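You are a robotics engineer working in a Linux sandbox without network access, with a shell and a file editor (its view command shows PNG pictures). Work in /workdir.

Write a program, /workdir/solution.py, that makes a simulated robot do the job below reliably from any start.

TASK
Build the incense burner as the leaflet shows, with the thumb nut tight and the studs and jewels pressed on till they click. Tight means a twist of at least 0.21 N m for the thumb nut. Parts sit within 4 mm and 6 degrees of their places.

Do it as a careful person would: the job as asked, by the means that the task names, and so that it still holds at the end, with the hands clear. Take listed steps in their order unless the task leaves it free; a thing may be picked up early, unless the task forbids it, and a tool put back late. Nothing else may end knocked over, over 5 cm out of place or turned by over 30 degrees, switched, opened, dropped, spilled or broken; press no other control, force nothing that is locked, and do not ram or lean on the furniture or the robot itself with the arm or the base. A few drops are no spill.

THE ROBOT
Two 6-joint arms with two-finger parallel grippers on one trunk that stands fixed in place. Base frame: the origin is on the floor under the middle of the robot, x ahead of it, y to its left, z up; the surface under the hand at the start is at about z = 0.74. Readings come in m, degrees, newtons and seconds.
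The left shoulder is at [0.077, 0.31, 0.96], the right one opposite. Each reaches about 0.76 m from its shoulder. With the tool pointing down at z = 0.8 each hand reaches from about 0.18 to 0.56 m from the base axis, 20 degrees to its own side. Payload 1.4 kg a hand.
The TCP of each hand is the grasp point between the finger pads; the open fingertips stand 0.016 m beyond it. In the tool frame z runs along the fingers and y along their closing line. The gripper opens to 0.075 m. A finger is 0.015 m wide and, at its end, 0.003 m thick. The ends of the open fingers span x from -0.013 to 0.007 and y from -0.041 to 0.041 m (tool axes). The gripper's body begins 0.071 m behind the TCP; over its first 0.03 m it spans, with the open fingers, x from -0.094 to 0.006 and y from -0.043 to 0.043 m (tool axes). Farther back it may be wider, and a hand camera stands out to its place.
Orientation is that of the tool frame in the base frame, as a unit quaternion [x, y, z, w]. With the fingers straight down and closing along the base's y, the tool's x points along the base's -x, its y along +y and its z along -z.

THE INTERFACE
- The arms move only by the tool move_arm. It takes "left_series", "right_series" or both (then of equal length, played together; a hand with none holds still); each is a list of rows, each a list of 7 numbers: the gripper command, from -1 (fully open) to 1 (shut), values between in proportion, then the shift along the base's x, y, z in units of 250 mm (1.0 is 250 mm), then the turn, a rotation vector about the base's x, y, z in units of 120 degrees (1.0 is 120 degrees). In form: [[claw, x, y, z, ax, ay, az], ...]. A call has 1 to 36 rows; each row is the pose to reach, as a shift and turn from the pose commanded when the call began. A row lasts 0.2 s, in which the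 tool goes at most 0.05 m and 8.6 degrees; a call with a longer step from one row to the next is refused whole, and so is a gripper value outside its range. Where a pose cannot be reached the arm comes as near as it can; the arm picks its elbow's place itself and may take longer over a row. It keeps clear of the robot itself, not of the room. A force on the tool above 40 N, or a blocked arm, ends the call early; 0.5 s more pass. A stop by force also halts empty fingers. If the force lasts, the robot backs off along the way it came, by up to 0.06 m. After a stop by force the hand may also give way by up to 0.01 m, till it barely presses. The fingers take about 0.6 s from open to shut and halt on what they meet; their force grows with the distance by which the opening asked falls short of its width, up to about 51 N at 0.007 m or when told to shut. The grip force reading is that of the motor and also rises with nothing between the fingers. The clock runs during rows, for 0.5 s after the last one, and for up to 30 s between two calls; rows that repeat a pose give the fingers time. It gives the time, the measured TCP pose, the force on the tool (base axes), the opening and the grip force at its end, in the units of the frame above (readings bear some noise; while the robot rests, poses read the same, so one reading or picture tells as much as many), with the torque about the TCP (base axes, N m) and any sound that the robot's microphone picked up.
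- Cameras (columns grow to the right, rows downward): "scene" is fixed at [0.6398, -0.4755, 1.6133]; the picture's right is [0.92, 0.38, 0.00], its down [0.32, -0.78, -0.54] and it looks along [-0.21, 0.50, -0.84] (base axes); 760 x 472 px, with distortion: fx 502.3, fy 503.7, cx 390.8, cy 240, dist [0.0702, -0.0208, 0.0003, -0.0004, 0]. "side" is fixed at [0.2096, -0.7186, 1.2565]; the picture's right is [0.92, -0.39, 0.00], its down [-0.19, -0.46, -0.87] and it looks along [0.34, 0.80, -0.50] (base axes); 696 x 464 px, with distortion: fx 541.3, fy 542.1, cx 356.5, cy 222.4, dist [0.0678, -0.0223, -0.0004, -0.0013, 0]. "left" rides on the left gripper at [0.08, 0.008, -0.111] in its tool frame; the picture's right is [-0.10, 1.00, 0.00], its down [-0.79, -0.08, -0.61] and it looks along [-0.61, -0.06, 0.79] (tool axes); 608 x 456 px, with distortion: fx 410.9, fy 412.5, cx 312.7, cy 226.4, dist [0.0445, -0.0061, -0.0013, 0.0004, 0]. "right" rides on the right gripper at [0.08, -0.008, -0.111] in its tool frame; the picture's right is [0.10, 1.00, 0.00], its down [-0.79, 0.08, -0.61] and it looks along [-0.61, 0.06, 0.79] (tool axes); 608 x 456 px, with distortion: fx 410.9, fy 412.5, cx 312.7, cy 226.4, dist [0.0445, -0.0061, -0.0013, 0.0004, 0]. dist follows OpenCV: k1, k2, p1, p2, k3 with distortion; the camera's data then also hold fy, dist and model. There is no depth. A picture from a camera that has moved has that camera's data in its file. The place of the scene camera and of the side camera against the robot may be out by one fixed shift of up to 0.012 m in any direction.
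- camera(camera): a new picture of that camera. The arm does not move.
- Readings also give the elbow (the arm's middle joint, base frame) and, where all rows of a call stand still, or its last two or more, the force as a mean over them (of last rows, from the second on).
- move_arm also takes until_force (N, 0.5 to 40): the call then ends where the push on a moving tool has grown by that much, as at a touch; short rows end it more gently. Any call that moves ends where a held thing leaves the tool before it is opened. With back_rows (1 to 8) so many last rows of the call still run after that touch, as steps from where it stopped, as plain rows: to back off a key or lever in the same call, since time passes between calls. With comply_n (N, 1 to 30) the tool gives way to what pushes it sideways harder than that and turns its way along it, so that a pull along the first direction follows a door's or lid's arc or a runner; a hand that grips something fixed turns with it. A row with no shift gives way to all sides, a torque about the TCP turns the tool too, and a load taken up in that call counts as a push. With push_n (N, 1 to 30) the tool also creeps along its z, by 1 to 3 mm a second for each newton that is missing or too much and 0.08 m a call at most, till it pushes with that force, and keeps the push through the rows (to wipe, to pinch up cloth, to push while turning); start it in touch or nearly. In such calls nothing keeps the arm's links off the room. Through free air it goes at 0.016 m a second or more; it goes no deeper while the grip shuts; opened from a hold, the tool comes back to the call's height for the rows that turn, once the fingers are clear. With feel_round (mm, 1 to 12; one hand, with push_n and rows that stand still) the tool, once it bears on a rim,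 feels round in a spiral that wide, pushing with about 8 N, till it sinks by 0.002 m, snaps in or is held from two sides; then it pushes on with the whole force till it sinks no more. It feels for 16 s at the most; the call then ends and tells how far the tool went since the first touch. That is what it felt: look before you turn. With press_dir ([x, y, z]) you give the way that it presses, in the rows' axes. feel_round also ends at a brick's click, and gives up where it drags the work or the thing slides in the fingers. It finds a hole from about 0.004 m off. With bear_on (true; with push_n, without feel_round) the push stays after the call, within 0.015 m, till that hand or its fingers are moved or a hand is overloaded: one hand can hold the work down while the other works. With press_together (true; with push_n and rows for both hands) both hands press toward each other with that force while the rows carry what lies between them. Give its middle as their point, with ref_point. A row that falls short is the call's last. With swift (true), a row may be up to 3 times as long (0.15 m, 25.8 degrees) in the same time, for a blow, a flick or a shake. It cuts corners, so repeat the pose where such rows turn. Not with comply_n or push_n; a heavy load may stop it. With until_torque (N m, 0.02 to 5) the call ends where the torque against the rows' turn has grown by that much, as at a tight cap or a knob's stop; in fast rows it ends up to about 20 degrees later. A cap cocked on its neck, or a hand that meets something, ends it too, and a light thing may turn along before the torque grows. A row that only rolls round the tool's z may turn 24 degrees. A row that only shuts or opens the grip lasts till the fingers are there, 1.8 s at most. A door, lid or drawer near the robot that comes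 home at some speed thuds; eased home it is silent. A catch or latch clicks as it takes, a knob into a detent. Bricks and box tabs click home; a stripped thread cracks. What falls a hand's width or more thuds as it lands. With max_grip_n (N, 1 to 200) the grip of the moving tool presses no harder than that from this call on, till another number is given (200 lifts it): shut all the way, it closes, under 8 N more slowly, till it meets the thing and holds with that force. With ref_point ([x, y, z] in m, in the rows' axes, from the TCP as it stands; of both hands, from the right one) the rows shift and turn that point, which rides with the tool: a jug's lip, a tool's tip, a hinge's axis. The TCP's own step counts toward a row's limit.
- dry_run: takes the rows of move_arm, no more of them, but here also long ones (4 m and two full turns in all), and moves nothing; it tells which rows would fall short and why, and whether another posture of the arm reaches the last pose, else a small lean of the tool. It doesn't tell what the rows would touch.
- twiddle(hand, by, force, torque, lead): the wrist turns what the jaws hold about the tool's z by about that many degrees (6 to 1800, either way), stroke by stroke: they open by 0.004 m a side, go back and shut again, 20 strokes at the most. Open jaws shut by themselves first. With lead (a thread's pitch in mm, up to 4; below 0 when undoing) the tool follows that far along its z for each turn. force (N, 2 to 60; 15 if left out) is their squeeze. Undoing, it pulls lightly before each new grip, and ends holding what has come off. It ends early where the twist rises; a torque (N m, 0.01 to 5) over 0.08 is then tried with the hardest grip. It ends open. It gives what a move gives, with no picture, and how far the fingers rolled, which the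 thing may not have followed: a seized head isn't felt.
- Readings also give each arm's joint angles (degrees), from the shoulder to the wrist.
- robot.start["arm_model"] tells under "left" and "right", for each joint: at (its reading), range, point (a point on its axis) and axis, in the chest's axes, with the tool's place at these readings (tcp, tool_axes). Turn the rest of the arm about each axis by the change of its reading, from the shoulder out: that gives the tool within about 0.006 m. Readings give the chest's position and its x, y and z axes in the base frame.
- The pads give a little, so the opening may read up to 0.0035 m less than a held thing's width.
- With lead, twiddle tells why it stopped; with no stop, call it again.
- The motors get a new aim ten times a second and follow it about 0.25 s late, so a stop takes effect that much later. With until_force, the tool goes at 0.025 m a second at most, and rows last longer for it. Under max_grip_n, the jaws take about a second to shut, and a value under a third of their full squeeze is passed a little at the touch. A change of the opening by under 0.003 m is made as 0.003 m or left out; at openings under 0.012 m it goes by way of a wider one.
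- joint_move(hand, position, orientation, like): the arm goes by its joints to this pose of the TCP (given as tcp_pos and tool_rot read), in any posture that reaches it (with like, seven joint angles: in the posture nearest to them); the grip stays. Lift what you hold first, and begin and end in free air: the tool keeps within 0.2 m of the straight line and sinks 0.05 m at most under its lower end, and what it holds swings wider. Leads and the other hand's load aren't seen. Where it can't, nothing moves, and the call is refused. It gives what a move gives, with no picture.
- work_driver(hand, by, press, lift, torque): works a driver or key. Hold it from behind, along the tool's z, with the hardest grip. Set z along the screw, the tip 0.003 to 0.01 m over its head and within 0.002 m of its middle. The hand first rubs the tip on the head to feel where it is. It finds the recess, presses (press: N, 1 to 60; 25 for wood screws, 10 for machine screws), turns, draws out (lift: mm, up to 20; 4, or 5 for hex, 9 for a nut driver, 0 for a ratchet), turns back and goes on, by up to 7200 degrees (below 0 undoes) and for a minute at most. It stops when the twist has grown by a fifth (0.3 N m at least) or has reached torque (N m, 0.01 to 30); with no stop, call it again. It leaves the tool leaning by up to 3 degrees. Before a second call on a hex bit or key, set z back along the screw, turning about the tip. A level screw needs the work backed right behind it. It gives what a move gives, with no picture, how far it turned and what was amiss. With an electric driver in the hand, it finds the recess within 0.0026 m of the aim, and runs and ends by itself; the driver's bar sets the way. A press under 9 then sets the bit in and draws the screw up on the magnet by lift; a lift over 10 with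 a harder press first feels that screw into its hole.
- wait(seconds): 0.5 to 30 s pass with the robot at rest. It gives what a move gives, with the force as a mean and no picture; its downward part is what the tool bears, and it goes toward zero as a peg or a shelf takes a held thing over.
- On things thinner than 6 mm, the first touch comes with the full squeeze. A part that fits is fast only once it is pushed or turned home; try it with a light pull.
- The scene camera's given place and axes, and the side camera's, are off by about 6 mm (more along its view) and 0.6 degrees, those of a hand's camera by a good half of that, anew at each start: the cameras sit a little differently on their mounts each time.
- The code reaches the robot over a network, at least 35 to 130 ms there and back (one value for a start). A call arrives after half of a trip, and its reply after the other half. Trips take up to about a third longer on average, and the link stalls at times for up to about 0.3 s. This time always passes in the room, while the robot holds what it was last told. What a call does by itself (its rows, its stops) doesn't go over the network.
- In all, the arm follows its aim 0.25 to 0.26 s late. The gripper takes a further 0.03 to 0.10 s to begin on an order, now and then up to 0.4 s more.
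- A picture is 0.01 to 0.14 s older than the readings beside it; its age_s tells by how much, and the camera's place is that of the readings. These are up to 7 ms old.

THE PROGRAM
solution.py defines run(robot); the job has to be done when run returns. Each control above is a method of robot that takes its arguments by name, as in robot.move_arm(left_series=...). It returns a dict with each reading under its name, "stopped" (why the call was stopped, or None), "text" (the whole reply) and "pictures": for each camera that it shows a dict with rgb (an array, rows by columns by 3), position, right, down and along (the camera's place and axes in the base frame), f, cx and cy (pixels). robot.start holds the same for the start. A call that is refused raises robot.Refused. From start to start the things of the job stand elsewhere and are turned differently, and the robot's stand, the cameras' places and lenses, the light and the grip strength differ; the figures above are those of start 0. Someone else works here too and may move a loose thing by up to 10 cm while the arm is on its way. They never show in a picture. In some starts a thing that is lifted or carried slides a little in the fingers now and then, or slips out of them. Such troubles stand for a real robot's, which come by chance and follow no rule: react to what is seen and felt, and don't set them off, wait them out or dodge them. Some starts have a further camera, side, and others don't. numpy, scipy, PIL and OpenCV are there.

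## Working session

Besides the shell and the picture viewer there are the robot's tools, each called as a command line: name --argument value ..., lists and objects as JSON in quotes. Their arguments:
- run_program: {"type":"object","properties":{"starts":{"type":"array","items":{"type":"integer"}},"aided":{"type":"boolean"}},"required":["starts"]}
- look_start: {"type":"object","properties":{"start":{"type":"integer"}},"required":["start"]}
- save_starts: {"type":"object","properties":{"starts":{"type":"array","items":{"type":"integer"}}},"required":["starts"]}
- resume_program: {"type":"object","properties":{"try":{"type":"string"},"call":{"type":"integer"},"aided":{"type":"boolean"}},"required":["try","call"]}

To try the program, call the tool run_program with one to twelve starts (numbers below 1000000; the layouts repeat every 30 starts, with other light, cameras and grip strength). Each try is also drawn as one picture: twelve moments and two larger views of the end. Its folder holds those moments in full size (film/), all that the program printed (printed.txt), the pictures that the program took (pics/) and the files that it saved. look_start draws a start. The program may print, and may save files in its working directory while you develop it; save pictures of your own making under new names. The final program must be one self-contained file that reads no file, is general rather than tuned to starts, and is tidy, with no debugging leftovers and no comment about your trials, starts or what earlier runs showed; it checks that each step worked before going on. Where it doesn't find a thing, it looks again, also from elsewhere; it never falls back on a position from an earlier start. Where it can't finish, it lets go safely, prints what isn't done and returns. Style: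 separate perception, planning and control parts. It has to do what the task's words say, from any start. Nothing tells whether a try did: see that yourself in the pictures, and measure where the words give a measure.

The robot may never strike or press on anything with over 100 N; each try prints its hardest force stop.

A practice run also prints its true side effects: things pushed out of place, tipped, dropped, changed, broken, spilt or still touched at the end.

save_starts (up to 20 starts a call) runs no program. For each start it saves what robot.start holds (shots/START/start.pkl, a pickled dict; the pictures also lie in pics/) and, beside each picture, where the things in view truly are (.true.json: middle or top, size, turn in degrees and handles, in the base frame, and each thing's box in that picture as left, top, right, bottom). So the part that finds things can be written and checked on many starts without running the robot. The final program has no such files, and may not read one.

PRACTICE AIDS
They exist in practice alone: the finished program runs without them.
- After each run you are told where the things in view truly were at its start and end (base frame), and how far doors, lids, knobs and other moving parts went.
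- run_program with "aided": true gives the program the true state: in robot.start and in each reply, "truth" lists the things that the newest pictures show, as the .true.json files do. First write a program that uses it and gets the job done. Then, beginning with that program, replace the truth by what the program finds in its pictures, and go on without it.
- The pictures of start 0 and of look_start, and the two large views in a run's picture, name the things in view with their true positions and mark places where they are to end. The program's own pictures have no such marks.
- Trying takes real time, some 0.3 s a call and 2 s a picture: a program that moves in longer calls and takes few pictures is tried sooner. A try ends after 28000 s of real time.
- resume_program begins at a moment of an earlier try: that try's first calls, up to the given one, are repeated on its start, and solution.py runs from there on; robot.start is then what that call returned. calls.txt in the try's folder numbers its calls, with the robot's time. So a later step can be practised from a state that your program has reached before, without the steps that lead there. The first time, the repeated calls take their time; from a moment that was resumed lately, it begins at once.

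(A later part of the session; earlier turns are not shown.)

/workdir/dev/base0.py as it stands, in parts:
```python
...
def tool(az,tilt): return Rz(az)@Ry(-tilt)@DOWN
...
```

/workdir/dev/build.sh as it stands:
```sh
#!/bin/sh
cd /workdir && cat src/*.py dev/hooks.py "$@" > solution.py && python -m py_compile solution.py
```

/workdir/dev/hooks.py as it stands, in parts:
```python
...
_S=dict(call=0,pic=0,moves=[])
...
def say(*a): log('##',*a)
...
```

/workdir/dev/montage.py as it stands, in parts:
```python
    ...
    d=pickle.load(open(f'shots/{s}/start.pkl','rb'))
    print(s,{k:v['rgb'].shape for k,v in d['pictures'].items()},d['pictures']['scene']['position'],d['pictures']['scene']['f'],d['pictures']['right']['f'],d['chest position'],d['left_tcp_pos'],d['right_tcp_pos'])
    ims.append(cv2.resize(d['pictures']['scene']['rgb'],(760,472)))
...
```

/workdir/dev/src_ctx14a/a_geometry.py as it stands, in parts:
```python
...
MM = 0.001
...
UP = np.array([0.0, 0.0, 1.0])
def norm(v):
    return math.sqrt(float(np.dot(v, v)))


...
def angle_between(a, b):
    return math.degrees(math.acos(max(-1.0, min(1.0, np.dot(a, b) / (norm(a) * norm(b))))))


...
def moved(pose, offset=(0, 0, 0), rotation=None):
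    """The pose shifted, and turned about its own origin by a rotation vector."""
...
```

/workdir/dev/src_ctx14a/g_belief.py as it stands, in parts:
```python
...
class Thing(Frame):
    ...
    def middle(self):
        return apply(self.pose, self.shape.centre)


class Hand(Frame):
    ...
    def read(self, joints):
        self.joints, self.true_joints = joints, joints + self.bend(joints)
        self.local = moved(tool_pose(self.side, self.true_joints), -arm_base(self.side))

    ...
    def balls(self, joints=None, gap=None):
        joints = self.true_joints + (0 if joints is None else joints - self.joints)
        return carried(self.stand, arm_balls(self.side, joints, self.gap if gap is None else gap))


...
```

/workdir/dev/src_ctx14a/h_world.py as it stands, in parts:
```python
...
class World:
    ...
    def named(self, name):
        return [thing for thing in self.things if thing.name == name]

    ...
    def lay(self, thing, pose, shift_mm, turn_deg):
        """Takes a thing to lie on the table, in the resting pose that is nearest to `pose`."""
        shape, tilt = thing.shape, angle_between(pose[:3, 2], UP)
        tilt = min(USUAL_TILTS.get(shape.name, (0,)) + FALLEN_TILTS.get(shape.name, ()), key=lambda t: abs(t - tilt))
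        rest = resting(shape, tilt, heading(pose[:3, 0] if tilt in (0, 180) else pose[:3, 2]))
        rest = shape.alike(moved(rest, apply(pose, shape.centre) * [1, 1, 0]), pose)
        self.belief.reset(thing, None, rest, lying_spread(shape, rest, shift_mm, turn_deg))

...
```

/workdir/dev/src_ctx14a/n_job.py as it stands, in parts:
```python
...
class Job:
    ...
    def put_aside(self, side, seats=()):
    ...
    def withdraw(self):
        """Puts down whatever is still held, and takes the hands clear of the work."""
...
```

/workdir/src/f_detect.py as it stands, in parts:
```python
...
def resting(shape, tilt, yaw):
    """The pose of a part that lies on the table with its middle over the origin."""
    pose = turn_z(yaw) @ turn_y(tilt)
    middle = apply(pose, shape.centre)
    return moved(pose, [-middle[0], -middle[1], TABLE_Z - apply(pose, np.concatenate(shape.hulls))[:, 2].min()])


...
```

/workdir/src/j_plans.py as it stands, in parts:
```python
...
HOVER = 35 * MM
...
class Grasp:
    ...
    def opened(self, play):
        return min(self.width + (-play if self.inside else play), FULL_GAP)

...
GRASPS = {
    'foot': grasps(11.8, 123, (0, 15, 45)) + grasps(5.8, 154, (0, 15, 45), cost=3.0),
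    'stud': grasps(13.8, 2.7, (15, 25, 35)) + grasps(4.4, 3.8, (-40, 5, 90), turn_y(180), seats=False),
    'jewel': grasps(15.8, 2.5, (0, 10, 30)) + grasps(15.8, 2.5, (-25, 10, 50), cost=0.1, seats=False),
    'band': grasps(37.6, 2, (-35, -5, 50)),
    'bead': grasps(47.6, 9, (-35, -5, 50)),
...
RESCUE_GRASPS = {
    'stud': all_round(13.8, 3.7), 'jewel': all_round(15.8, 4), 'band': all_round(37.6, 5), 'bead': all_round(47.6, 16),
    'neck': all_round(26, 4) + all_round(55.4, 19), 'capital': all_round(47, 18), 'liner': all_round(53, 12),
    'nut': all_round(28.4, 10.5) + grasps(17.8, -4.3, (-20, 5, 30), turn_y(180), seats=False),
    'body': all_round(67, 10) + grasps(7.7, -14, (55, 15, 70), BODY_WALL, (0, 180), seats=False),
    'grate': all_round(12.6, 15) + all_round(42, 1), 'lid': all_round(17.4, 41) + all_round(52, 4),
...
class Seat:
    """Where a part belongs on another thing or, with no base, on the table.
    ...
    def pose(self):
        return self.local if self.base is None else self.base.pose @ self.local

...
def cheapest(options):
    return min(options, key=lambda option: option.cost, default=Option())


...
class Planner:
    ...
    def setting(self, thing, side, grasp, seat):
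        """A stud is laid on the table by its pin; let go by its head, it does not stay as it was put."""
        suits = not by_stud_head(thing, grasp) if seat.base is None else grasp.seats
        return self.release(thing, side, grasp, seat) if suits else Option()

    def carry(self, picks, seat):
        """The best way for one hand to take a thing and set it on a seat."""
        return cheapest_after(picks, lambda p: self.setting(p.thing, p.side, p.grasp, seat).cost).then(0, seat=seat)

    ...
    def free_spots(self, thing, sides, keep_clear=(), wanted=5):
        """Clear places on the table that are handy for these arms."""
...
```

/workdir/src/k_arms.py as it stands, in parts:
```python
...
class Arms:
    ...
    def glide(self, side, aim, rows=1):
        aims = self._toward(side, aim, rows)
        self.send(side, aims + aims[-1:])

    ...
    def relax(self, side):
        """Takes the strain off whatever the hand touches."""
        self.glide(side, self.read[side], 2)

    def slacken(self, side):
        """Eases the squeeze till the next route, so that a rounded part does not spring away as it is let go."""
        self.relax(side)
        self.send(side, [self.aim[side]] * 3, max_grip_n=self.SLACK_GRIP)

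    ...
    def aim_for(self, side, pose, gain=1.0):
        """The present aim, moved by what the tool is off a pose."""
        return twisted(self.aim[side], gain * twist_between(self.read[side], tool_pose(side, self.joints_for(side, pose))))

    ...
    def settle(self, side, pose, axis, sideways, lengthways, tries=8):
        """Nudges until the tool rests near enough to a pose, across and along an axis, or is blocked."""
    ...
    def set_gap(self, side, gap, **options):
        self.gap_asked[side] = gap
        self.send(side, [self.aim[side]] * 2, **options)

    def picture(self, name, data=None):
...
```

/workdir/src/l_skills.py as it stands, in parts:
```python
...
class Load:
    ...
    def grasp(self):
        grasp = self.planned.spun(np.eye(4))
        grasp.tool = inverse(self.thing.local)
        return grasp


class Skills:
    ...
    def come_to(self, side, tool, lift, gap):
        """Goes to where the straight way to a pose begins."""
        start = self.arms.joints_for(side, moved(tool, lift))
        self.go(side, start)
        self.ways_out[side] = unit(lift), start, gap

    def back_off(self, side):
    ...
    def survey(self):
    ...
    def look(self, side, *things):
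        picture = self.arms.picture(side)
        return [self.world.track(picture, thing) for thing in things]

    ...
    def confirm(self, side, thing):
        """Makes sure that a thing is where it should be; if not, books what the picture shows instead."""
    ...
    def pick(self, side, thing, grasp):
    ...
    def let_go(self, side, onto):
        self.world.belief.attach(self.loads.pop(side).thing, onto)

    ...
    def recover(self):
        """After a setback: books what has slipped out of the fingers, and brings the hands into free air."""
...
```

run_program --starts '[248,278,308,338]'

```text
start 248: the program ran to its end; ended at 384 s after 232 calls; force stops 0; side effects: bu stud0 is still touched; picture: runs/055_start248/film.png
truly, at the start (base frame, m): burner foot middle [0.481, 0.083, 0.822], turned -5.0 degrees; brass band middle [0.348, 0.294, 0.745], turned 11.0 degrees; turned bead middle [0.219, 0.284, 0.756], turned -17.0 degrees; brass band middle [0.432, 0.377, 0.745], turned 82.0 degrees; flared neck middle [0.608, 0.402, 0.752], turned -74.0 degrees; square capital middle [0.449, 0.244, 0.753], turned -67.0 degrees; thick washer middle [0.352, 0.192, 0.743], turned -64.0 degrees; burner body middle [0.421, -0.163, 0.79], turned 2.0 degrees; brass liner middle [0.6, -0.293, 0.758], turned -112.0 degrees; iron grate middle [0.229, -0.252, 0.75], turned 27.0 degrees; pierced lid middle [0.436, -0.272, 0.766], turned -50.0 degrees; thumb nut middle [0.607, 0.32, 0.747], turned -87.0 degrees; brass corner stud middle [0.213, 0.023, 0.749], turned 106.0 degrees; red jewel middle [0.223, 0.398, 0.746], turned 16.0 degrees; brass corner stud middle [0.352, -0.163, 0.747], turned -19.0 degrees; red jewel middle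 [0.256, 0.08, 0.746], turned -177.0 degrees
truly, at the end (base frame, m): burner foot middle [0.374, 0.1, 0.822], turned 1.0 degrees; brass band middle [0.348, 0.294, 0.745], turned 11.0 degrees; turned bead middle [0.219, 0.284, 0.756], turned -17.0 degrees; brass band middle [0.432, 0.377, 0.745], turned 82.0 degrees; flared neck middle [0.608, 0.402, 0.752], turned -74.0 degrees; square capital middle [0.449, 0.244, 0.753], turned -67.0 degrees; thick washer middle [0.353, 0.395, 0.743], turned -33.0 degrees; burner body middle [0.421, -0.163, 0.79], turned 2.0 degrees; brass liner middle [0.6, -0.293, 0.758], turned -112.0 degrees; iron grate middle [0.229, -0.252, 0.75], turned 27.0 degrees; pierced lid middle [0.436, -0.272, 0.766], turned -50.0 degrees; thumb nut middle [0.607, 0.32, 0.747], turned -87.0 degrees; brass corner stud middle [0.513, -0.085, 0.999], turned 75.0 degrees; red jewel middle [0.223, 0.398, 0.746], turned 16.0 degrees; brass corner stud middle [0.352, -0.163, 0.747], turned -19.0 degrees; red jewel middle [0.256, 0.08, 0.746], turned -177.0 degrees
gave up could not fit 2 more stud: there is no room to put the stud down

start 278: the program ran to its end; ended at 421 s after 245 calls; force stops 0; side effects: bu stud0 is still touched; picture: runs/055_start278/film.png
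truly, at the start (base frame, m): burner foot middle [0.481, 0.083, 0.822], turned -5.0 degrees; brass band middle [0.348, 0.294, 0.745], turned 11.0 degrees; turned bead middle [0.219, 0.284, 0.756], turned -17.0 degrees; brass band middle [0.432, 0.377, 0.745], turned 82.0 degrees; flared neck middle [0.608, 0.402, 0.752], turned -74.0 degrees; square capital middle [0.449, 0.244, 0.753], turned -67.0 degrees; thick washer middle [0.352, 0.192, 0.743], turned -64.0 degrees; burner body middle [0.421, -0.163, 0.79], turned 2.0 degrees; brass liner middle [0.6, -0.293, 0.758], turned -112.0 degrees; iron grate middle [0.229, -0.252, 0.75], turned 27.0 degrees; pierced lid middle [0.436, -0.272, 0.766], turned -50.0 degrees; thumb nut middle [0.607, 0.32, 0.747], turned -87.0 degrees; brass corner stud middle [0.213, 0.023, 0.749], turned 106.0 degrees; red jewel middle [0.223, 0.398, 0.746], turned 16.0 degrees; brass corner stud middle [0.352, -0.163, 0.747], turned -19.0 degrees; red jewel middle [0.256, 0.08, 0.746], turned -177.0 degrees
truly, at the end (base frame, m): burner foot middle [0.379, 0.095, 0.822], turned 0.0 degrees; brass band middle [0.348, 0.294, 0.745], turned 11.0 degrees; turned bead middle [0.219, 0.284, 0.756], turned -17.0 degrees; brass band middle [0.432, 0.377, 0.745], turned 82.0 degrees; flared neck middle [0.608, 0.402, 0.752], turned -74.0 degrees; square capital middle [0.449, 0.244, 0.753], turned -67.0 degrees; thick washer middle [0.382, 0.455, 0.743], turned -14.0 degrees; burner body middle [0.421, -0.163, 0.79], turned 2.0 degrees; brass liner middle [0.6, -0.293, 0.758], turned -112.0 degrees; iron grate middle [0.229, -0.252, 0.75], turned 27.0 degrees; pierced lid middle [0.436, -0.272, 0.766], turned -50.0 degrees; thumb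 nut middle [0.607, 0.32, 0.747], turned -87.0 degrees; brass corner stud middle [0.498, -0.095, 1.005], turned 62.0 degrees; red jewel middle [0.223, 0.398, 0.746], turned 16.0 degrees; brass corner stud middle [0.352, -0.163, 0.747], turned -19.0 degrees; red jewel middle [0.256, 0.08, 0.746], turned -177.0 degrees
gave up could not fit 2 more stud: there is no room to put the stud down

start 308: the program ran to its end; ended at 456 s after 288 calls; force stops 0; side effects: bu stud0 is still touched; picture: runs/055_start308/film.png
truly, at the start (base frame, m): burner foot middle [0.481, 0.083, 0.822], turned -5.0 degrees; brass band middle [0.348, 0.294, 0.745], turned 11.0 degrees; turned bead middle [0.219, 0.284, 0.756], turned -17.0 degrees; brass band middle [0.432, 0.377, 0.745], turned 82.0 degrees; flared neck middle [0.608, 0.402, 0.752], turned -74.0 degrees; square capital middle [0.449, 0.244, 0.753], turned -67.0 degrees; thick washer middle [0.352, 0.192, 0.743], turned -64.0 degrees; burner body middle [0.421, -0.163, 0.79], turned 2.0 degrees; brass liner middle [0.6, -0.293, 0.758], turned -112.0 degrees; iron grate middle [0.229, -0.252, 0.75], turned 27.0 degrees; pierced lid middle [0.436, -0.272, 0.766], turned -50.0 degrees; thumb nut middle [0.607, 0.32, 0.747], turned -87.0 degrees; brass corner stud middle [0.213, 0.023, 0.749], turned 106.0 degrees; red jewel middle [0.223, 0.398, 0.746], turned 16.0 degrees; brass corner stud middle [0.352, -0.163, 0.747], turned -19.0 degrees; red jewel middle [0.256, 0.08, 0.746], turned -177.0 degrees
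truly, at the end (base frame, m): burner foot middle [0.378, 0.099, 0.822], turned 0.0 degrees; brass band middle [0.348, 0.294, 0.745], turned 11.0 degrees; turned bead middle [0.219, 0.284, 0.756], turned -17.0 degrees; brass band middle [0.432, 0.377, 0.745], turned 82.0 degrees; flared neck middle [0.608, 0.402, 0.752], turned -74.0 degrees; square capital middle [0.449, 0.244, 0.753], turned -67.0 degrees; thick washer middle [0.378, 0.454, 0.743], turned -18.0 degrees; burner body middle [0.421, -0.163, 0.79], turned 2.0 degrees; brass liner middle [0.6, -0.293, 0.758], turned -112.0 degrees; iron grate middle [0.229, -0.252, 0.75], turned 27.0 degrees; pierced lid middle [0.436, -0.272, 0.766], turned -50.0 degrees; thumb nut middle [0.607, 0.32, 0.747], turned -87.0 degrees; brass corner stud middle [0.393, -0.153, 1.01], turned 59.0 degrees; red jewel middle [0.223, 0.398, 0.746], turned 16.0 degrees; brass corner stud middle [0.352, -0.163, 0.747], turned -19.0 degrees; red jewel middle [0.256, 0.08, 0.746], turned -177.0 degrees
gave up could not fit 2 more stud: there is no room to put the stud down

start 338: the program ran to its end; ended at 569 s after 342 calls; force stops 0; side effects: bu stud1 is still touched; picture: runs/055_start338/film.png
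truly, at the start (base frame, m): burner foot middle [0.481, 0.083, 0.822], turned -5.0 degrees; brass band middle [0.348, 0.294, 0.745], turned 11.0 degrees; brass band middle [0.432, 0.377, 0.745], turned 82.0 degrees; flared neck middle [0.608, 0.402, 0.752], turned -74.0 degrees; square capital middle [0.449, 0.244, 0.753], turned -67.0 degrees; thick washer middle [0.352, 0.192, 0.743], turned -64.0 degrees; burner body middle [0.421, -0.163, 0.79], turned 2.0 degrees; brass liner middle [0.6, -0.293, 0.758], turned -112.0 degrees; iron grate middle [0.229, -0.252, 0.75], turned 27.0 degrees; pierced lid middle [0.436, -0.272, 0.766], turned -50.0 degrees; thumb nut middle [0.607, 0.32, 0.747], turned -87.0 degrees; brass corner stud middle [0.213, 0.023, 0.749], turned 106.0 degrees; brass corner stud middle [0.352, -0.163, 0.747], turned -19.0 degrees; red jewel middle [0.256, 0.08, 0.746], turned -177.0 degrees; brass corner stud middle [0.317, -0.255, 0.749], turned -39.0 degrees; red jewel middle [0.245, 0.221, 0.746], turned 122.0 degrees
truly, at the end (base frame, m): burner foot middle [0.376, 0.095, 0.822], turned 0.0 degrees; brass band middle [0.348, 0.294, 0.745], turned 11.0 degrees; brass band middle [0.432, 0.377, 0.745], turned 82.0 degrees; flared neck middle [0.608, 0.402, 0.752], turned -74.0 degrees; square capital middle [0.449, 0.244, 0.753], turned -67.0 degrees; thick washer middle [0.377, 0.452, 0.743], turned -19.0 degrees; burner body middle [0.42, -0.211, 0.79], turned 11.0 degrees; brass liner middle [0.6, -0.293, 0.758], turned -112.0 degrees; iron grate middle [0.229, -0.252, 0.75], turned 27.0 degrees; pierced lid middle [0.434, -0.285, 0.766], turned -51.0 degrees; thumb nut middle [0.607, 0.32, 0.747], turned -87.0 degrees; brass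 corner stud middle [0.318, 0.037, 0.762], turned 139.0 degrees; brass corner stud middle [0.337, -0.165, 0.775], turned -24.0 degrees; red jewel middle [0.256, 0.08, 0.746], turned -177.0 degrees; brass corner stud middle [0.434, 0.153, 0.761], turned 156.0 degrees; red jewel middle [0.245, 0.221, 0.746], turned 122.0 degrees
gave up could not fit 1 more stud: there is no room to put the stud down
```

```bash
cd /workdir; for s in 248 278 308 338; do echo == $s; grep "##" runs/055_start$s/log.txt | cut -c1-170 | awk '/DONE stud/{n++} n>=2' | uniq -f1 | head -24; done
```

```text
== 248
[193] ## DONE stud [-0.1 -0.1  0.6 -0.1  0.   0. ] clicked cpu 62
[193] ## move stud right cost 18.5 tilt 0 [218.  26. 749.] to [419. -60. 750.]
[211] ## pass cost 12.6 [ 514.  -94. 1008.]
[229] ## SETBACK the stud is not in the fingers
[232] ## SETBACK there is no room to put the stud down
[232] ## SETBACK could not fit 2 more stud: there is no room to put the stud down
[232] ## GAVE UP
[232] ## SETBACK there is no room to put the stud down
== 278
[208] ## DONE stud [ 0.1  0.4  0.8 -0.1 -0.2 -0. ] clicked cpu 68
[208] ## move stud right cost 19.8 tilt 0 [213.  25. 749.] to [319. 520. 750.]
[226] ## pass cost 14.6 [ 505. -115. 1015.]
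[242] ## SETBACK the stud is not in the fingers
[245] ## SETBACK there is no room to put the stud down
[245] ## SETBACK could not fit 2 more stud: there is no room to put the stud down
[245] ## GAVE UP
[245] ## SETBACK there is no room to put the stud down
== 308
[256] ## DONE stud [-0.1  0.4  0.4 -0.2 -0.1 -0. ] clicked cpu 73
[256] ## move stud right cost 19.1 tilt 0 [214.  26. 749.] to [419. -60. 750.]
[274] ## pass cost 12.7 [ 389. -156. 1021.]
[287] ## SETBACK the stud is not in the fingers
[288] ## SETBACK there is no room to put the stud down
[288] ## SETBACK could not fit 2 more stud: there is no room to put the stud down
[288] ## GAVE UP
[288] ## SETBACK there is no room to put the stud down
== 338
[199] ## DONE stud [ 0.3 -0.   0.8 -0.1 -0.1 -0. ] clicked cpu 66
[199] ## move stud right cost 19.8 tilt 0 [217.  27. 749.] to [279. -80. 750.]
[220] ## pass cost 11.1 [ 389. -156. 1021.]
[240] ## lay stud left [274. -72. 770.] lie 145
[249] ## move stud right cost 6.8 tilt -40 [280. -83. 749.] to [322.  44. 760.]
[267] ## pass cost 2.6 [308. 185. 870.]
[285] ## fit stud left cost 0.3 tilt 15 [-45.  31. 114.  21.  -5.  14.]
[310] ## DONE stud [ 0.2 -0.1  0.6 -0.  -0.   0. ] clicked cpu 92
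[310] ## move stud right cost 15.3 tilt 55 [ 357. -165.  746.] to [322. 160. 760.]
[315] ## SETBACK the stud lies another way round
[315] ## move stud left cost 22.9 tilt 0 [ 358. -159.  746.] to [279. -20. 750.]
[323] ## SETBACK the left arm is blocked
[323] ## move stud right cost 10.6 tilt 0 [ 358. -159.  746.] to [323. 160. 760.]
[342] ## SETBACK there is no room to put the stud down
[342] ## SETBACK could not fit 1 more stud: there is no room to put the stud down
[342] ## GAVE UP
[342] ## SETBACK there is no room to put the stud down
```

```bash
cd /workdir; for a in "248 211 232" "278 226 245" "338 220 240"; do set -- $a; echo == $1; awk -F'[][]' -v a=$2 -v b=$3 '$2>=a && $2<=b' runs/055_start$1/log.txt | grep -v "foot None" | uniq | cut -c1-150 | head -22; done; c(){ grep camera runs/055_start$1/calls.txt | awk -v a=$2 -v b=$3 '$1>=a && $1<=b{printf "%s,",$1}' | sed 's/,$//'; }; H=300 python dev/v.py 4 055s248:$(c 248 212 232) 055s338:$(c 338 221 240)
```

```text
== 248
[211]     fit right stud n130 sup 0.70 surprise 0.7 [-0.  -0.1  0.5 -0.1  0.3 -0.1]
[211]     fit right stud n134 sup 0.74 surprise 1.1 [ 0.2  0.1 -0.  -1.4  1.9 -1. ]
[211] ## pass cost 12.6 [ 514.  -94. 1008.]
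[213]     fit right stud n121 sup 0.81 surprise 0.8 [0.2 0.2 0.1 0.1 0.  0.2]
[214]      gap l 18.4 -> 18.8 0.2
[217]     fit left stud n119 sup 0.63 surprise 1.6 [-0.9 -3.3 -2.6  0.1 -0.8 -0.2]
[217]     fit left stud n135 sup 0.61 surprise 1.5 [-1.2 -2.8 -2.6  1.  -1.5  1.2]
[218]       nudge l [2.8 3.5 1.3] -> [-0.2 -1.   1.1 -0.   0.1 -0.2] F [-0.2, 1.2, -0.8]
[219]       nudge l [-21.2  -4.8  14.1] -> [-1.6 -0.2 -3.   0.1 -0.1  0.1] F [-1.7, 1.0, 0.8]
[220]     fit left stud n136 sup 0.72 surprise 2.2 [ 1.8  1.5  0.4  0.3 -0.1  0.5]
[221]       nudge l [-3.4 -1.  -3.4] -> [ 0.1 -0.6 -0.3 -0.  -0.  -0. ] F [-0.4, 0.3, 0.1]
[222]       nudge l [-8.4 -2.   4.9] -> [-1.6 -1.7  2.4 -0.1 -0.1 -0.4] F [-2.2, 2.3, 0.8]
[223]       nudge l [-1.6 -1.7  2.4] -> [-1.2 -1.8  2.4 -0.2 -0.3 -0.7] F [-1.9, 0.1, 0.7]
[224]       nudge l [-1.2 -1.8  2.4] -> [-1.1 -1.6  2.3 -0.3 -0.2 -0.4] F [-1.3, -0.1, 0.9]
[225]       nudge l [-1.1 -1.6  2.3] -> [-0.7 -1.6  2.2 -0.3 -0.4 -0.4] F [-2.1, 0.8, 0.7]
[226]       nudge l [-0.7 -1.6  2.2] -> [-0.5 -1.4  1.9 -0.3 -0.2 -0.2] F [-1.4, -0.2, 0.7]
[227]       nudge l [-0.5 -1.4  1.9] -> [-0.5 -1.6  1.7 -0.4 -0.3 -0.3] F [-4.3, 2.8, 1.2]
[228]       nudge l [-0.5 -1.6  1.7] -> [-0.4 -1.5  1.8 -0.1 -0.4 -0.2] F [-1.0, -0.5, 1.5]
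[229]      gap l 0.0 -> 0.0 44.7
[229] ## SETBACK the stud is not in the fingers
[231]      gap l 18.4 -> 18.0 0.0
[232] ## SETBACK there is no room to put the stud down
== 278
[226]     fit right stud n124 sup 0.64 surprise 0.5 [ 0.  -0.1  0.3  0.   0.2  0. ]
[226]     fit right stud n125 sup 0.64 surprise 0.5 [-0.1 -0.3  1.   0.2  0.4  0.1]
[226] ## pass cost 14.6 [ 505. -115. 1015.]
[228]     fit right stud n124 sup 0.84 surprise 0.7 [ 0.5  0.1 -0.2 -0.  -0.2  0.1]
[229]      gap l 18.4 -> 18.6 0.0
[232]     fit left stud n113 sup 0.60 surprise 1.4 [-3.7 -3.7 -0.  -0.4 -0.1 -0.9]
[232]     fit left stud n145 sup 0.61 surprise 1.0 [-3.8 -2.3 -0.2 -0.8 -0.3 -1.6]
[233]       nudge l [5.3 2.9 3.9] -> [-0.1 -0.5  1.7 -0.1 -0.3  0.1] F [2.6, -1.0, 1.9]
[234]       nudge l [-22.5   4.7  11.5] -> [-2.3  0.8 -1.7  0.2 -0.3  0. ] F [-1.0, 1.1, 0.3]
[235]     fit left stud n152 sup 0.65 surprise 1.7 [ 1.4  2.6  0.3  0.2 -0.   0.5]
[235]     fit left stud n154 sup 0.65 surprise 1.7 [ 1.7  3.8 -0.1  0.9  0.1  2.1]
[236]       nudge l [-3.4 -0.6 -2.3] -> [ 0.6  0.7 -0.9 -0.   0.5 -0. ] F [0.9, -1.5, 0.9]
[237]       nudge l [-8.4  2.9  3. ] -> [-3.5 -2.3  2.8 -0.3 -0.2 -0.9] F [-2.5, 1.4, 0.8]
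[238]       nudge l [-3.5 -2.3  2.8] -> [-2.9 -2.   2.2 -0.1 -0.7 -0.7] F [-1.2, 2.0, 0.3]
[239]       nudge l [-2.9 -2.   2.2] -> [-1.5 -1.2  2.  -0.2 -0.6 -0.6] F [-0.4, -0.1, 0.1]
[240]       nudge l [-1.5 -1.2  2. ] -> [-1.2 -1.4  1.6 -0.2 -0.4 -0.2] F [-2.5, 0.3, 0.4]
[241]       nudge l [-1.2 -1.4  1.6] -> [ 0.3  0.2  1.4 -0.2 -0.1 -0. ] F [-1.0, 0.6, 0.3]
[242]      gap l 0.0 -> 0.0 44.5
[242] ## SETBACK the stud is not in the fingers
[244]      gap l 18.4 -> 8.4 0.0
[245] ## SETBACK there is no room to put the stud down
[245] ## SETBACK could not fit 2 more stud: there is no room to put the stud down
== 338
[220]     fit right stud n129 sup 0.67 surprise 0.6 [ 0.1 -0.1 -0.1 -0.2  0.  -0.1]
[220]     fit right stud n132 sup 0.68 surprise 0.3 [ 0.1 -0.  -0.4 -0.4 -0.1 -0.3]
[220] ## pass cost 11.1 [ 389. -156. 1021.]
[222]     fit right stud n121 sup 0.80 surprise 0.5 [ 0.1  0.1 -0.1  0.1 -0.2  0.1]
[223]      gap l 18.4 -> 18.4 0.1
[226]     fit left stud n139 sup 0.60 surprise 1.0 [-1.5 -1.  -0.3  0.2 -0.3  0.4]
[226]     fit left stud n130 sup 0.63 surprise 0.9 [-1.5 -2.8  0.3 -1.3 -0.9 -1.5]
[227]       nudge l [-17.5   6.8  16. ] -> [-0.6 -1.3 -1.4  0.4  0.1 -0. ] F [-1.2, -0.1, 1.1]
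[228]     fit left stud n148 sup 0.70 surprise 2.8 [ 2.1  0.6  1.   0.3 -0.2  0.4]
[228]     fit left stud n133 sup 0.72 surprise 2.4 [ 2.2  1.5  0.5 -4.  -2.7 -4.6]
[229]       nudge l [-2.5 -1.6 -2.4] -> [-0.9 -0.7 -1.5  0.3  0.2 -0.2] F [-0.3, 0.6, 0.4]
[230]       nudge l [-8.7  1.1  4.4] -> [-1.   0.2  2.6 -0.3 -0.5  0. ] F [-2.0, 1.2, 1.5]
[231]       nudge l [-1.   0.2  2.6] -> [-0.7 -0.1  2.5 -0.3 -0.4 -0.1] F [-1.2, 1.4, 1.1]
[232]       nudge l [-0.7 -0.1  2.5] -> [-0.  -0.8  2.1 -0.5 -0.5 -0.1] F [-1.9, 1.7, 0.7]
[233]       nudge l [-0.  -0.8  2.1] -> [ 0.3 -0.9  1.8 -0.3 -0.5 -0.2] F [-0.6, 0.5, 0.4]
[234]       nudge l [ 0.3 -0.9  1.8] -> [ 0.3 -0.8  1.7 -0.4 -0.1 -0.1] F [-0.3, 1.0, -0.1]
[235]      gap l 0.0 -> 3.0 58.2
[237]      gap r 19.8 -> 20.1 0.1
[239]     fit left stud n145 sup 0.74 surprise 0.9 [ 0.7 -0.9 -0.   0.4  0.1  0.5]
[240] ## lay stud left [274. -72. 770.] lie 145
```

View /workdir/dev/v.png

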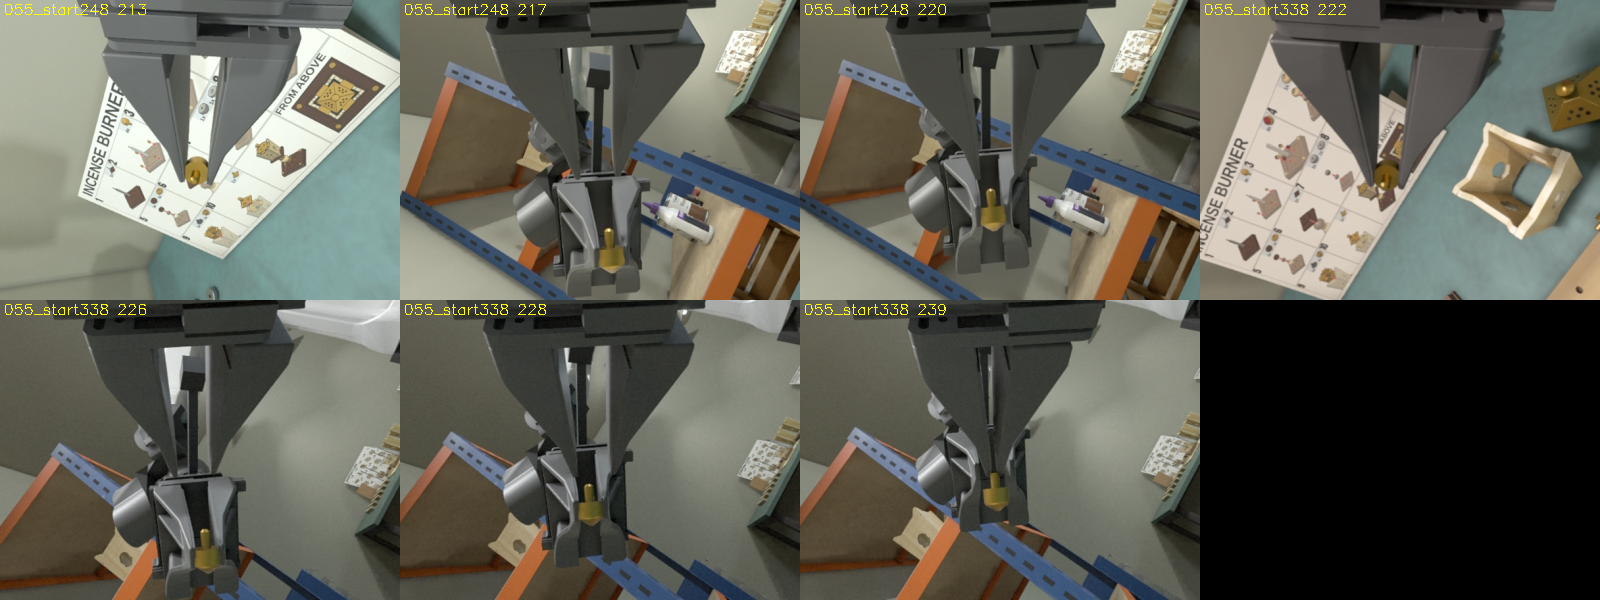

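```bash
cd /workdir; cat > dev/t60.py <<'E'
import glob,sys,os,pickle
for f in sorted(glob.glob('/workdir/src/*.py')): exec(compile(open(f).read(),f,'exec'))
np.set_printoptions(precision=1,suppress=True,linewidth=200)
for r,x,y,res in [('040_start218',409,-377,'ok'),('040_start218',372,496,'ok moved'),('046_start248',424,-55,'LOST'),('046_start248',400,-380,'ok'),('051_start258',380,-500,'LOST'),('051_start258',426,203,'ok'),('054_start272',405,240,'ok'),('054_start278',406,-374,'ok moved'),('054_start278',334,516,'LOST'),('054_start308',364,380,'ok')]:
    M=pickle.load(open(f'runs/{r}/moves.pkl','rb'))
    k=next(i for i,m in enumerate(M) if m[6]=='follow' and norm(m[3][:2,3]/MM-[x,y])<35 and m[3][2,3]<0.83)
    print(r,res,'tool z',M[k][4][:3,2])
    out=[]
    for m in M[k+1:k+9]:
        out.append('%s a%.0f r%.1f F%.0f'%(m[6][:4],m[3][2,3]/MM-740,m[4][2,3]/MM-740,m[7][2]))
        if m[6]=='set_gap': break
    print('    ',' | '.join(out))
E
python dev/t60.py; ls dev/*.py | tr '\n' ' '; ls runs | grep -E "04[5789]|05[023]"
```

```text
040_start218 ok tool z [-0.4 -0.2 -0.9]
     glid a27 r27.4 F1 | glid a18 r22.6 F1 | glid a23 r22.6 F-2 | set_ a23 r22.5 F-0
040_start218 ok moved tool z [-0.5  0.2 -0.8]
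     glid a20 r24.1 F1 | glid a12 r20.4 F2 | glid a7 r20.3 F3 | glid a20 r20.9 F-1 | set_ a20 r21.8 F-1
046_start248 LOST tool z [-0.3 -0.4 -0.8]
     glid a25 r25.1 F1 | glid a17 r22.8 F2 | glid a11 r22.7 F3 | glid a23 r23.1 F-0 | set_ a23 r25.6 F-0
046_start248 ok tool z [ 0.7 -0.2 -0.7]
     glid a18 r17.2 F1 | glid a12 r14.1 F3 | glid a14 r13.9 F0 | set_ a14 r13.8 F-1
051_start258 LOST tool z [ 0.6 -0.4 -0.7]
     glid a19 r19.1 F1 | glid a13 r17.0 F5 | glid a17 r18.7 F1 | slac a17 r17.1 F0 | glid a17 r17.9 F2 | set_ a17 r17.9 F1
051_start258 ok tool z [-0.2 -0.2 -1. ]
     glid a29 r31.2 F1 | glid a17 r22.6 F3 | glid a23 r23.2 F0 | slac a23 r22.8 F0 | glid a23 r22.9 F-1 | set_ a23 r22.9 F0
054_start272 ok tool z [-0.1 -0.  -1. ]
     glid a25 r26.5 F0 | glid a14 r17.3 F2 | glid a17 r17.6 F0 | slac a17 r17.6 F1 | glid a18 r17.7 F0 | set_ a18 r17.7 F0
054_start278 ok moved tool z [-0.3 -0.4 -0.8]
     glid a22 r21.4 F0 | glid a16 r21.2 F1 | glid a11 r20.8 F4 | glid a21 r21.7 F-0 | slac a21 r21.4 F1 | glid a21 r21.6 F-1 | set_ a21 r23.2 F1
054_start278 LOST tool z [-0.5  0.2 -0.8]
     glid a18 r21.5 F0 | glid a10 r20.1 F2 | glid a4 r19.8 F5 | glid a20 r20.6 F-1 | slac a20 r21.1 F-1 | glid a21 r21.0 F0 | set_ a21 r21.6 F0
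054_start308 ok tool z [-0.4 -0.  -0.9]
     glid a19 r22.4 F-0 | glid a10 r18.3 F3 | glid a6 r18.0 F5 | glid a18 r18.8 F-0 | slac a18 r18.7 F0 | glid a19 r18.8 F1 | set_ a19 r18.8 F-0
dev/ba0.py dev/base0.py dev/campose.py dev/colstat.py dev/dims.py dev/e1.py dev/e2.py dev/e3.py dev/e4.py dev/e5.py dev/ed.py dev/errfield.py dev/errfit.py dev/fingers.py dev/fitdims.py dev/footviews.py dev/ft.py dev/gate.py dev/grid.py dev/hooks.py dev/kin_check.py dev/lean.py dev/load.py dev/mock.py dev/mock_extra.py dev/mont.py dev/montage.py dev/ortho.py dev/posts.py dev/prop.py dev/reach.py dev/resurvey.py dev/rooms.py dev/sb.py dev/stats.py dev/survey_test.py dev/t1.py dev/t10.py dev/t11.py dev/t12.py dev/t13.py dev/t14.py dev/t15.py dev/t16.py dev/t17.py dev/t18.py dev/t19.py dev/t2.py dev/t20.py dev/t21.py dev/t22.py dev/t23.py dev/t24.py dev/t25.py dev/t26.py dev/t27.py dev/t28.py dev/t29.py dev/t3.py dev/t30.py dev/t31.py dev/t32.py dev/t33.py dev/t34.py dev/t35.py dev/t36.py dev/t37.py dev/t38.py dev/t39.py dev/t4.py dev/t40.py dev/t41.py dev/t42.py dev/t43.py dev/t5.py dev/t50.py dev/t51.py dev/t52.py dev/t53.py dev/t54.py dev/t55.py dev/t56.py dev/t57.py dev/t58.py dev/t59.py dev/t6.py dev/t60.py dev/t7.py dev/t8.py dev/t9.py dev/ups.py dev/v.py dev/viewplan.py dev/x1.py dev/x2.py dev/x3.py dev/x4.py dev/x5.py dev/x6.py dev/x7.py dev/x8.py dev/x9.py dev/xlib.py dev/z.py 045_start239
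047_start248
048_start248
049_start248
050_start248
052_start258
053_start258
```

```bash
cd /workdir; cp dev/src_ctx14a/j_plans.py dev/src_ctx14a/l_skills.py src/; sed -n 1,19p dev/hooks.py | cut -c1-200; sed -n 46,104p dev/hooks.py | cut -c1-170; cat dev/x7.py | head -30
```

```text
# ---------------------------------------------------------------- dev hooks
import pickle,time,sys,traceback,io
np.set_printoptions(precision=1,suppress=True,linewidth=220)
_LOG=open('log.txt','w',buffering=1)
_S=dict(call=0,pic=0,moves=[])
def log(*a): print('[%d]'%_S['call'],*a,file=_LOG)
def say(*a): log('##',*a)
class _Robot:
    def __init__(s,r): s._r=r;s.start=r.start;s.Refused=r.Refused
    def __getattr__(s,n):
        f=getattr(s._r,n)
        def g(**k):
            r=f(**k);_S['call']+=1
            if n!='camera':
                extra=[l for l in r['text'].split('\n') if l and 'allow' not in l and not l.startswith(('t:','left_','right_','chest','stops so'))]
                if extra or r['stopped']: log('   TEXT',n,r['stopped'],extra)
            if 't' in r: _S['t']=r['t']
            if 'truth' in r: _S['truth']=r['truth']
for _n in ('look','hover','sink','rub','bears_on_gate'): _trace(Fitting,_n,None,_at(_n))
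def _tilt(g): return round(math.degrees(math.atan2(-g.tool[:3,0]@g.away,-g.tool[:3,2]@g.away)))
_trace(Fitting,'run',lambda s:say('fit',s.thing.name,s.side,'cost %.1f'%s.setting.cost,'tilt',_tilt(s.load.grasp),s.world.hands[s.side].joints_for(s.setting.tool).round()
_trace(Fitting,'run',None,lambda s:say('DONE',s.thing.name,mmdeg(s.seat.error(s.thing)),'clicked'*(s.thing in s.world.clicked),'cpu %.0f'%time.process_time()))
_trace(Job,'move',lambda s,o,w:o and say('move',w,o.side,'cost %.1f'%o.cost,'tilt',_tilt(o.grasp),(o.thing.middle/MM).round(),'to',(o.seat.pose[:3,3]/MM).round()))
_trace(Job,'advance',lambda s,step,seats:checkpoint((s,),step.name))
_trace(Job,'rework',lambda s,k,seat:(checkpoint((s,),'rework'),say('refit',k.__name__,seat.name,mmdeg(seat.error(s.occupant(seat))))))
_trace(Job,'tighten',lambda s,seat:checkpoint((s,),'screw'))
_trace(Job,'make_room',lambda s,t:say('search room for',t.name))
_trace(Arms,'turn',None,lambda s,side,ax,ang,**k: log('      turn %.0f'%ang,'torque',s.reply[side+'_wrist_torque'][2],'F',s.reply[side+'_force'],'roll %.0f'%s.world.hands
_trace(Twisting,'look',None,lambda s:log('   foot',(s.world.foot.pose[:2,3]/MM).round(),'%.1f cap %.1f'%(heading(s.world.foot.pose[:3,0]),wrap(heading(s.world.named('capi
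_trace(Tightening,'run',lambda s:say('tighten',s.side),lambda s:say('TIGHT',mmdeg(s.seat.error(s.thing))))
_trace(Squaring,'run',lambda s:say('square',s.side,'%.1f'%s.askew),lambda s:say('SQUARED %.1f'%s.askew))
_trace(Skills,'pass_over',lambda s,side,m:say('pass cost %.1f'%m.cost,(m.giving[:3,3]/MM).round()))
_trace(Skills,'search',lambda s,n,*a:say('search',n))
_trace(Skills,'survey',None,lambda s:say('survey',[(t.name,round(float(t.evidence))) for t in s.world.things if t.evidence<8],[n for n,c in COUNTS.items() if len(s.world.
_trace(Arms,'bear',None,lambda s,side,f,*a:log('     lean',f,'F',s.reply[side+'_force']))
@_wrap(Arms,'set_gap')
def _(old,s,side,gap,**k):
    old(s,side,gap,**k);log('     gap',side[0],'%.1f -> %.1f'%(gap/MM,s.world.hands[side].gap/MM),s.reply[side+'_grasp_force'])
@_wrap(Arms,'picture')
def _(old,s,*a,**k):
    p=old(s,*a,**k);p.call=_S['call'];_S.setdefault('shots',{})[p.call]={h:(v.joints,v.gap) for h,v in s.world.hands.items()};return p
def overlay(p,fit,name):
    pix=fit.outline.pixels;c=(pix.min(0)+pix.max(0))/2;r=max((pix.max(0)-pix.min(0)).max()/2+12,45)
    sc=160/r;M=np.array([[sc,0,160-c[0]*sc],[0,sc,160-c[1]*sc]])
    im=cv2.warpAffine((255*(np.clip(p.rgb[...,::-1],0,255)/255.)**.7).astype(np.uint8),M,(320,320),flags=cv2.INTER_CUBIC)
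    for u,ok in zip(pix*sc+M[:,2],(np.abs(fit.misses)<1)&(fit.weights>.4)): cv2.circle(im,(int(u[0]*16),int(u[1]*16)),10,(0,255,0) if ok else (0,0,255),-1,cv2.LINE_AA,4)
    if p.name in SIDES: im=im[::-1,::-1].copy()
    cv2.putText(im,'%d %s %s %.2f s%.1f'%(p.call,p.name[0],name,fit.support,fit.surprise),(2,12),0,.45,(0,255,255),1)
    os.makedirs('ov',exist_ok=True);cv2.imwrite('ov/%04d_%s.jpg'%(p.call,name),im)
@_wrap(World,'fit')
def _(old,s,p,t,*a,**k):
    fit=old(s,p,t,*a,**k)
    if fit is None: log('    fit',p.name,t.name,None)
    else:
        pose=t.shape.alike(s.cameras[p.name].pose@fit.pose,t.pose)
        log('    fit',p.name,t.name,'n%d sup %.2f surprise %.1f'%(fit.count,fit.support,fit.surprise),mmdeg(twist_between(t.pose,pose)));overlay(p,fit,t.name)
        if not a and fit.support>.4:
            C=inverse(s.cameras[p.name].pose);_S.setdefault('fits',[]).append((p.call,p.name,t.name,fit.pose,fit.support,p.mount,p.finger_gap,C@t.pose,isinstance(t.parent
    return fit
class _P(pickle.Pickler):
    def persistent_id(s,o):
        if isinstance(o,Shape): return ('shape',o.name)
        if isinstance(o,_Robot): return ('robot',0)
        if isinstance(o,type) and globals().get(o.__name__) is o: return ('class',o.__name__)
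def checkpoint(obj,tag):
    os.makedirs('cp',exist_ok=True)
    with open('cp/%04d_%s_t%.1f.pkl'%(_S['call'],tag,_S.get('t',0)),'wb') as f: _P(f).dump((obj,_S['call']))
def restore(path,robot=None):
    class U(pickle.Unpickler):
        def persistent_load(s,i): return SHAPES[i[1]] if i[0]=='shape' else robot if i[0]=='robot' else globals()[i[1]]
    obj,_S['call']=U(open(path,'rb')).load();return obj
def run(robot):
    try: experiment(_Robot(robot))
    except Exception: log("## CRASH",*[l.strip()[:90] for l in traceback.format_exc().splitlines() if not any(x in l for x in ("old","lambda",", in _","~~","^^"))][-5:]);
    log('cpu %.0f'%time.process_time());pickle.dump(_S['moves'],open('moves.pkl','wb'));pickle.dump(_S.get('shots'),open('shots.pkl','wb'));pickle.dump(_S.get('fits'),ope

_trace(Skills,'lay_down',lambda s,side,st:say('lay',s.loads[side].thing.name,side,(st.tool[:3,3]/MM).round(),'lie %.0f'%angle_between((st.tool@s.loads[side].thing.local)[
Job.MOVES_PER_CHORE=14
def experiment(robot):
    if robot.start['t']>1: job=resume(robot)[0]
    else: job=Job(robot);job.skills.survey()
    while True:
        try: job.build();say('ALL DONE');break
        except Setback as e:
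            if LEAFLET[0].name in('stud','jewel') and LEAFLET[0].name in str(e).split(':')[0]: say('SKIP');del LEAFLET[0]
            else: say('GAVE UP');break
    job.withdraw();checkpoint((job,),'end')
```

```bash
cd /workdir; cat > dev/x10.py <<'E'
def experiment(robot):
    job=Job(robot);S=job.skills;S.survey();P=job.planner;w=job.world;A=S.arms
    GRASPS['stud']=RESCUE_GRASPS['stud'][::2];rng=np.random.default_rng(int(robot.start['left_tcp_pos'][1]*1e4)%1000)
    def truth(side,t):
        A.picture(side);c=[e for e in _S.get('truth',[]) if 'stud' in e['name'] and norm(np.array(e['centre'])-t.middle)<.045]
        if not c: return 'none'
        e=min(c,key=lambda e:norm(np.array(e['centre'])-t.middle));return '%d %d z%d t%d'%(*np.round(np.array(e['centre'])/MM),e['tilt'])
    for cycle in range(16):
        try:
            S.recover()
            for side in list(S.loads): job.put_aside(side)
            studs=sorted(filter(w.is_loose,w.named('stud')),key=lambda t:abs(abs(t.middle[1])-.3)+abs(t.middle[0]-.4)+.1*rng.random())
            lie=(90,145)[cycle%2];gentle=cycle//2%2;o=None
            for t in studs:
                picks=job.picks(t)
                if not picks: continue
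                spots=P.free_spots(t,[cheapest(picks).side],wanted=1)
                seats=[Seat('stud',None,moved(resting(t.shape,lie,yaw),spots[0]),HOVER) for yaw in rng.uniform(0,360,4)]
                o=cheapest(P.carry(picks,s) for s in seats)
                if o.cost<9: break
            if not o or o.cost>=9: say('none');continue
            side=o.side;was=angle_between(t.pose[:3,2],UP);S.pick(side,t,o.grasp);load=S.loads[side]
            st=P.setting(t,side,load.grasp,o.seat)
            if not st: say('no setting');continue
            S.come_to(side,st.tool,st.lift,load.grasp.opened(10*MM));goal=st.tool@t.local
            if gentle:
                S.look(side,t);A.settle(side,moved(goal@load.grasp.tool,UP*7*MM),UP,3*MM,2*MM)
                S.look(side,t);A.settle(side,moved(goal@load.grasp.tool,UP*2.5*MM),UP,3*MM,1*MM,3)
            else:
                for height in (4 * MM, -3 * MM, -3 * MM):
                    if (t.pose - goal)[2, 3] > 1.5 * MM:
                        S.look(side, t);A.glide(side, A.aim_for(side, moved(goal @ load.grasp.tool, UP * height)), 4)
            h=(t.pose-goal)[2,3]/MM;F=A.reply[side+'_force'][2];b=w.hands[side].balls();low=(b[:,2]-b[:,3]).min()/MM-740
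            r=[truth(side,t)];S.let_go(side,None);w.lay(t,t.pose,3,3);A.slacken(side);r.append(truth(side,t))
            A.relax(side);A.set_gap(side,S.ways_out[side][2]);r.append(truth(side,t));S.back_off(side);r.append(truth(side,t))
            say('LAY %.0f->%d'%(was,lie),'gentle' if gentle else 'press ','toolx %.2f h %.1f finger %.1f F %.0f |'%(st.tool[2,0],h,low,F),' | '.join(r))
            S.confirm(side,t)
        except Setback: pass
    job.withdraw()
E
sh dev/build.sh dev/xlib.py dev/x10.py
```

```text
(no output)
```

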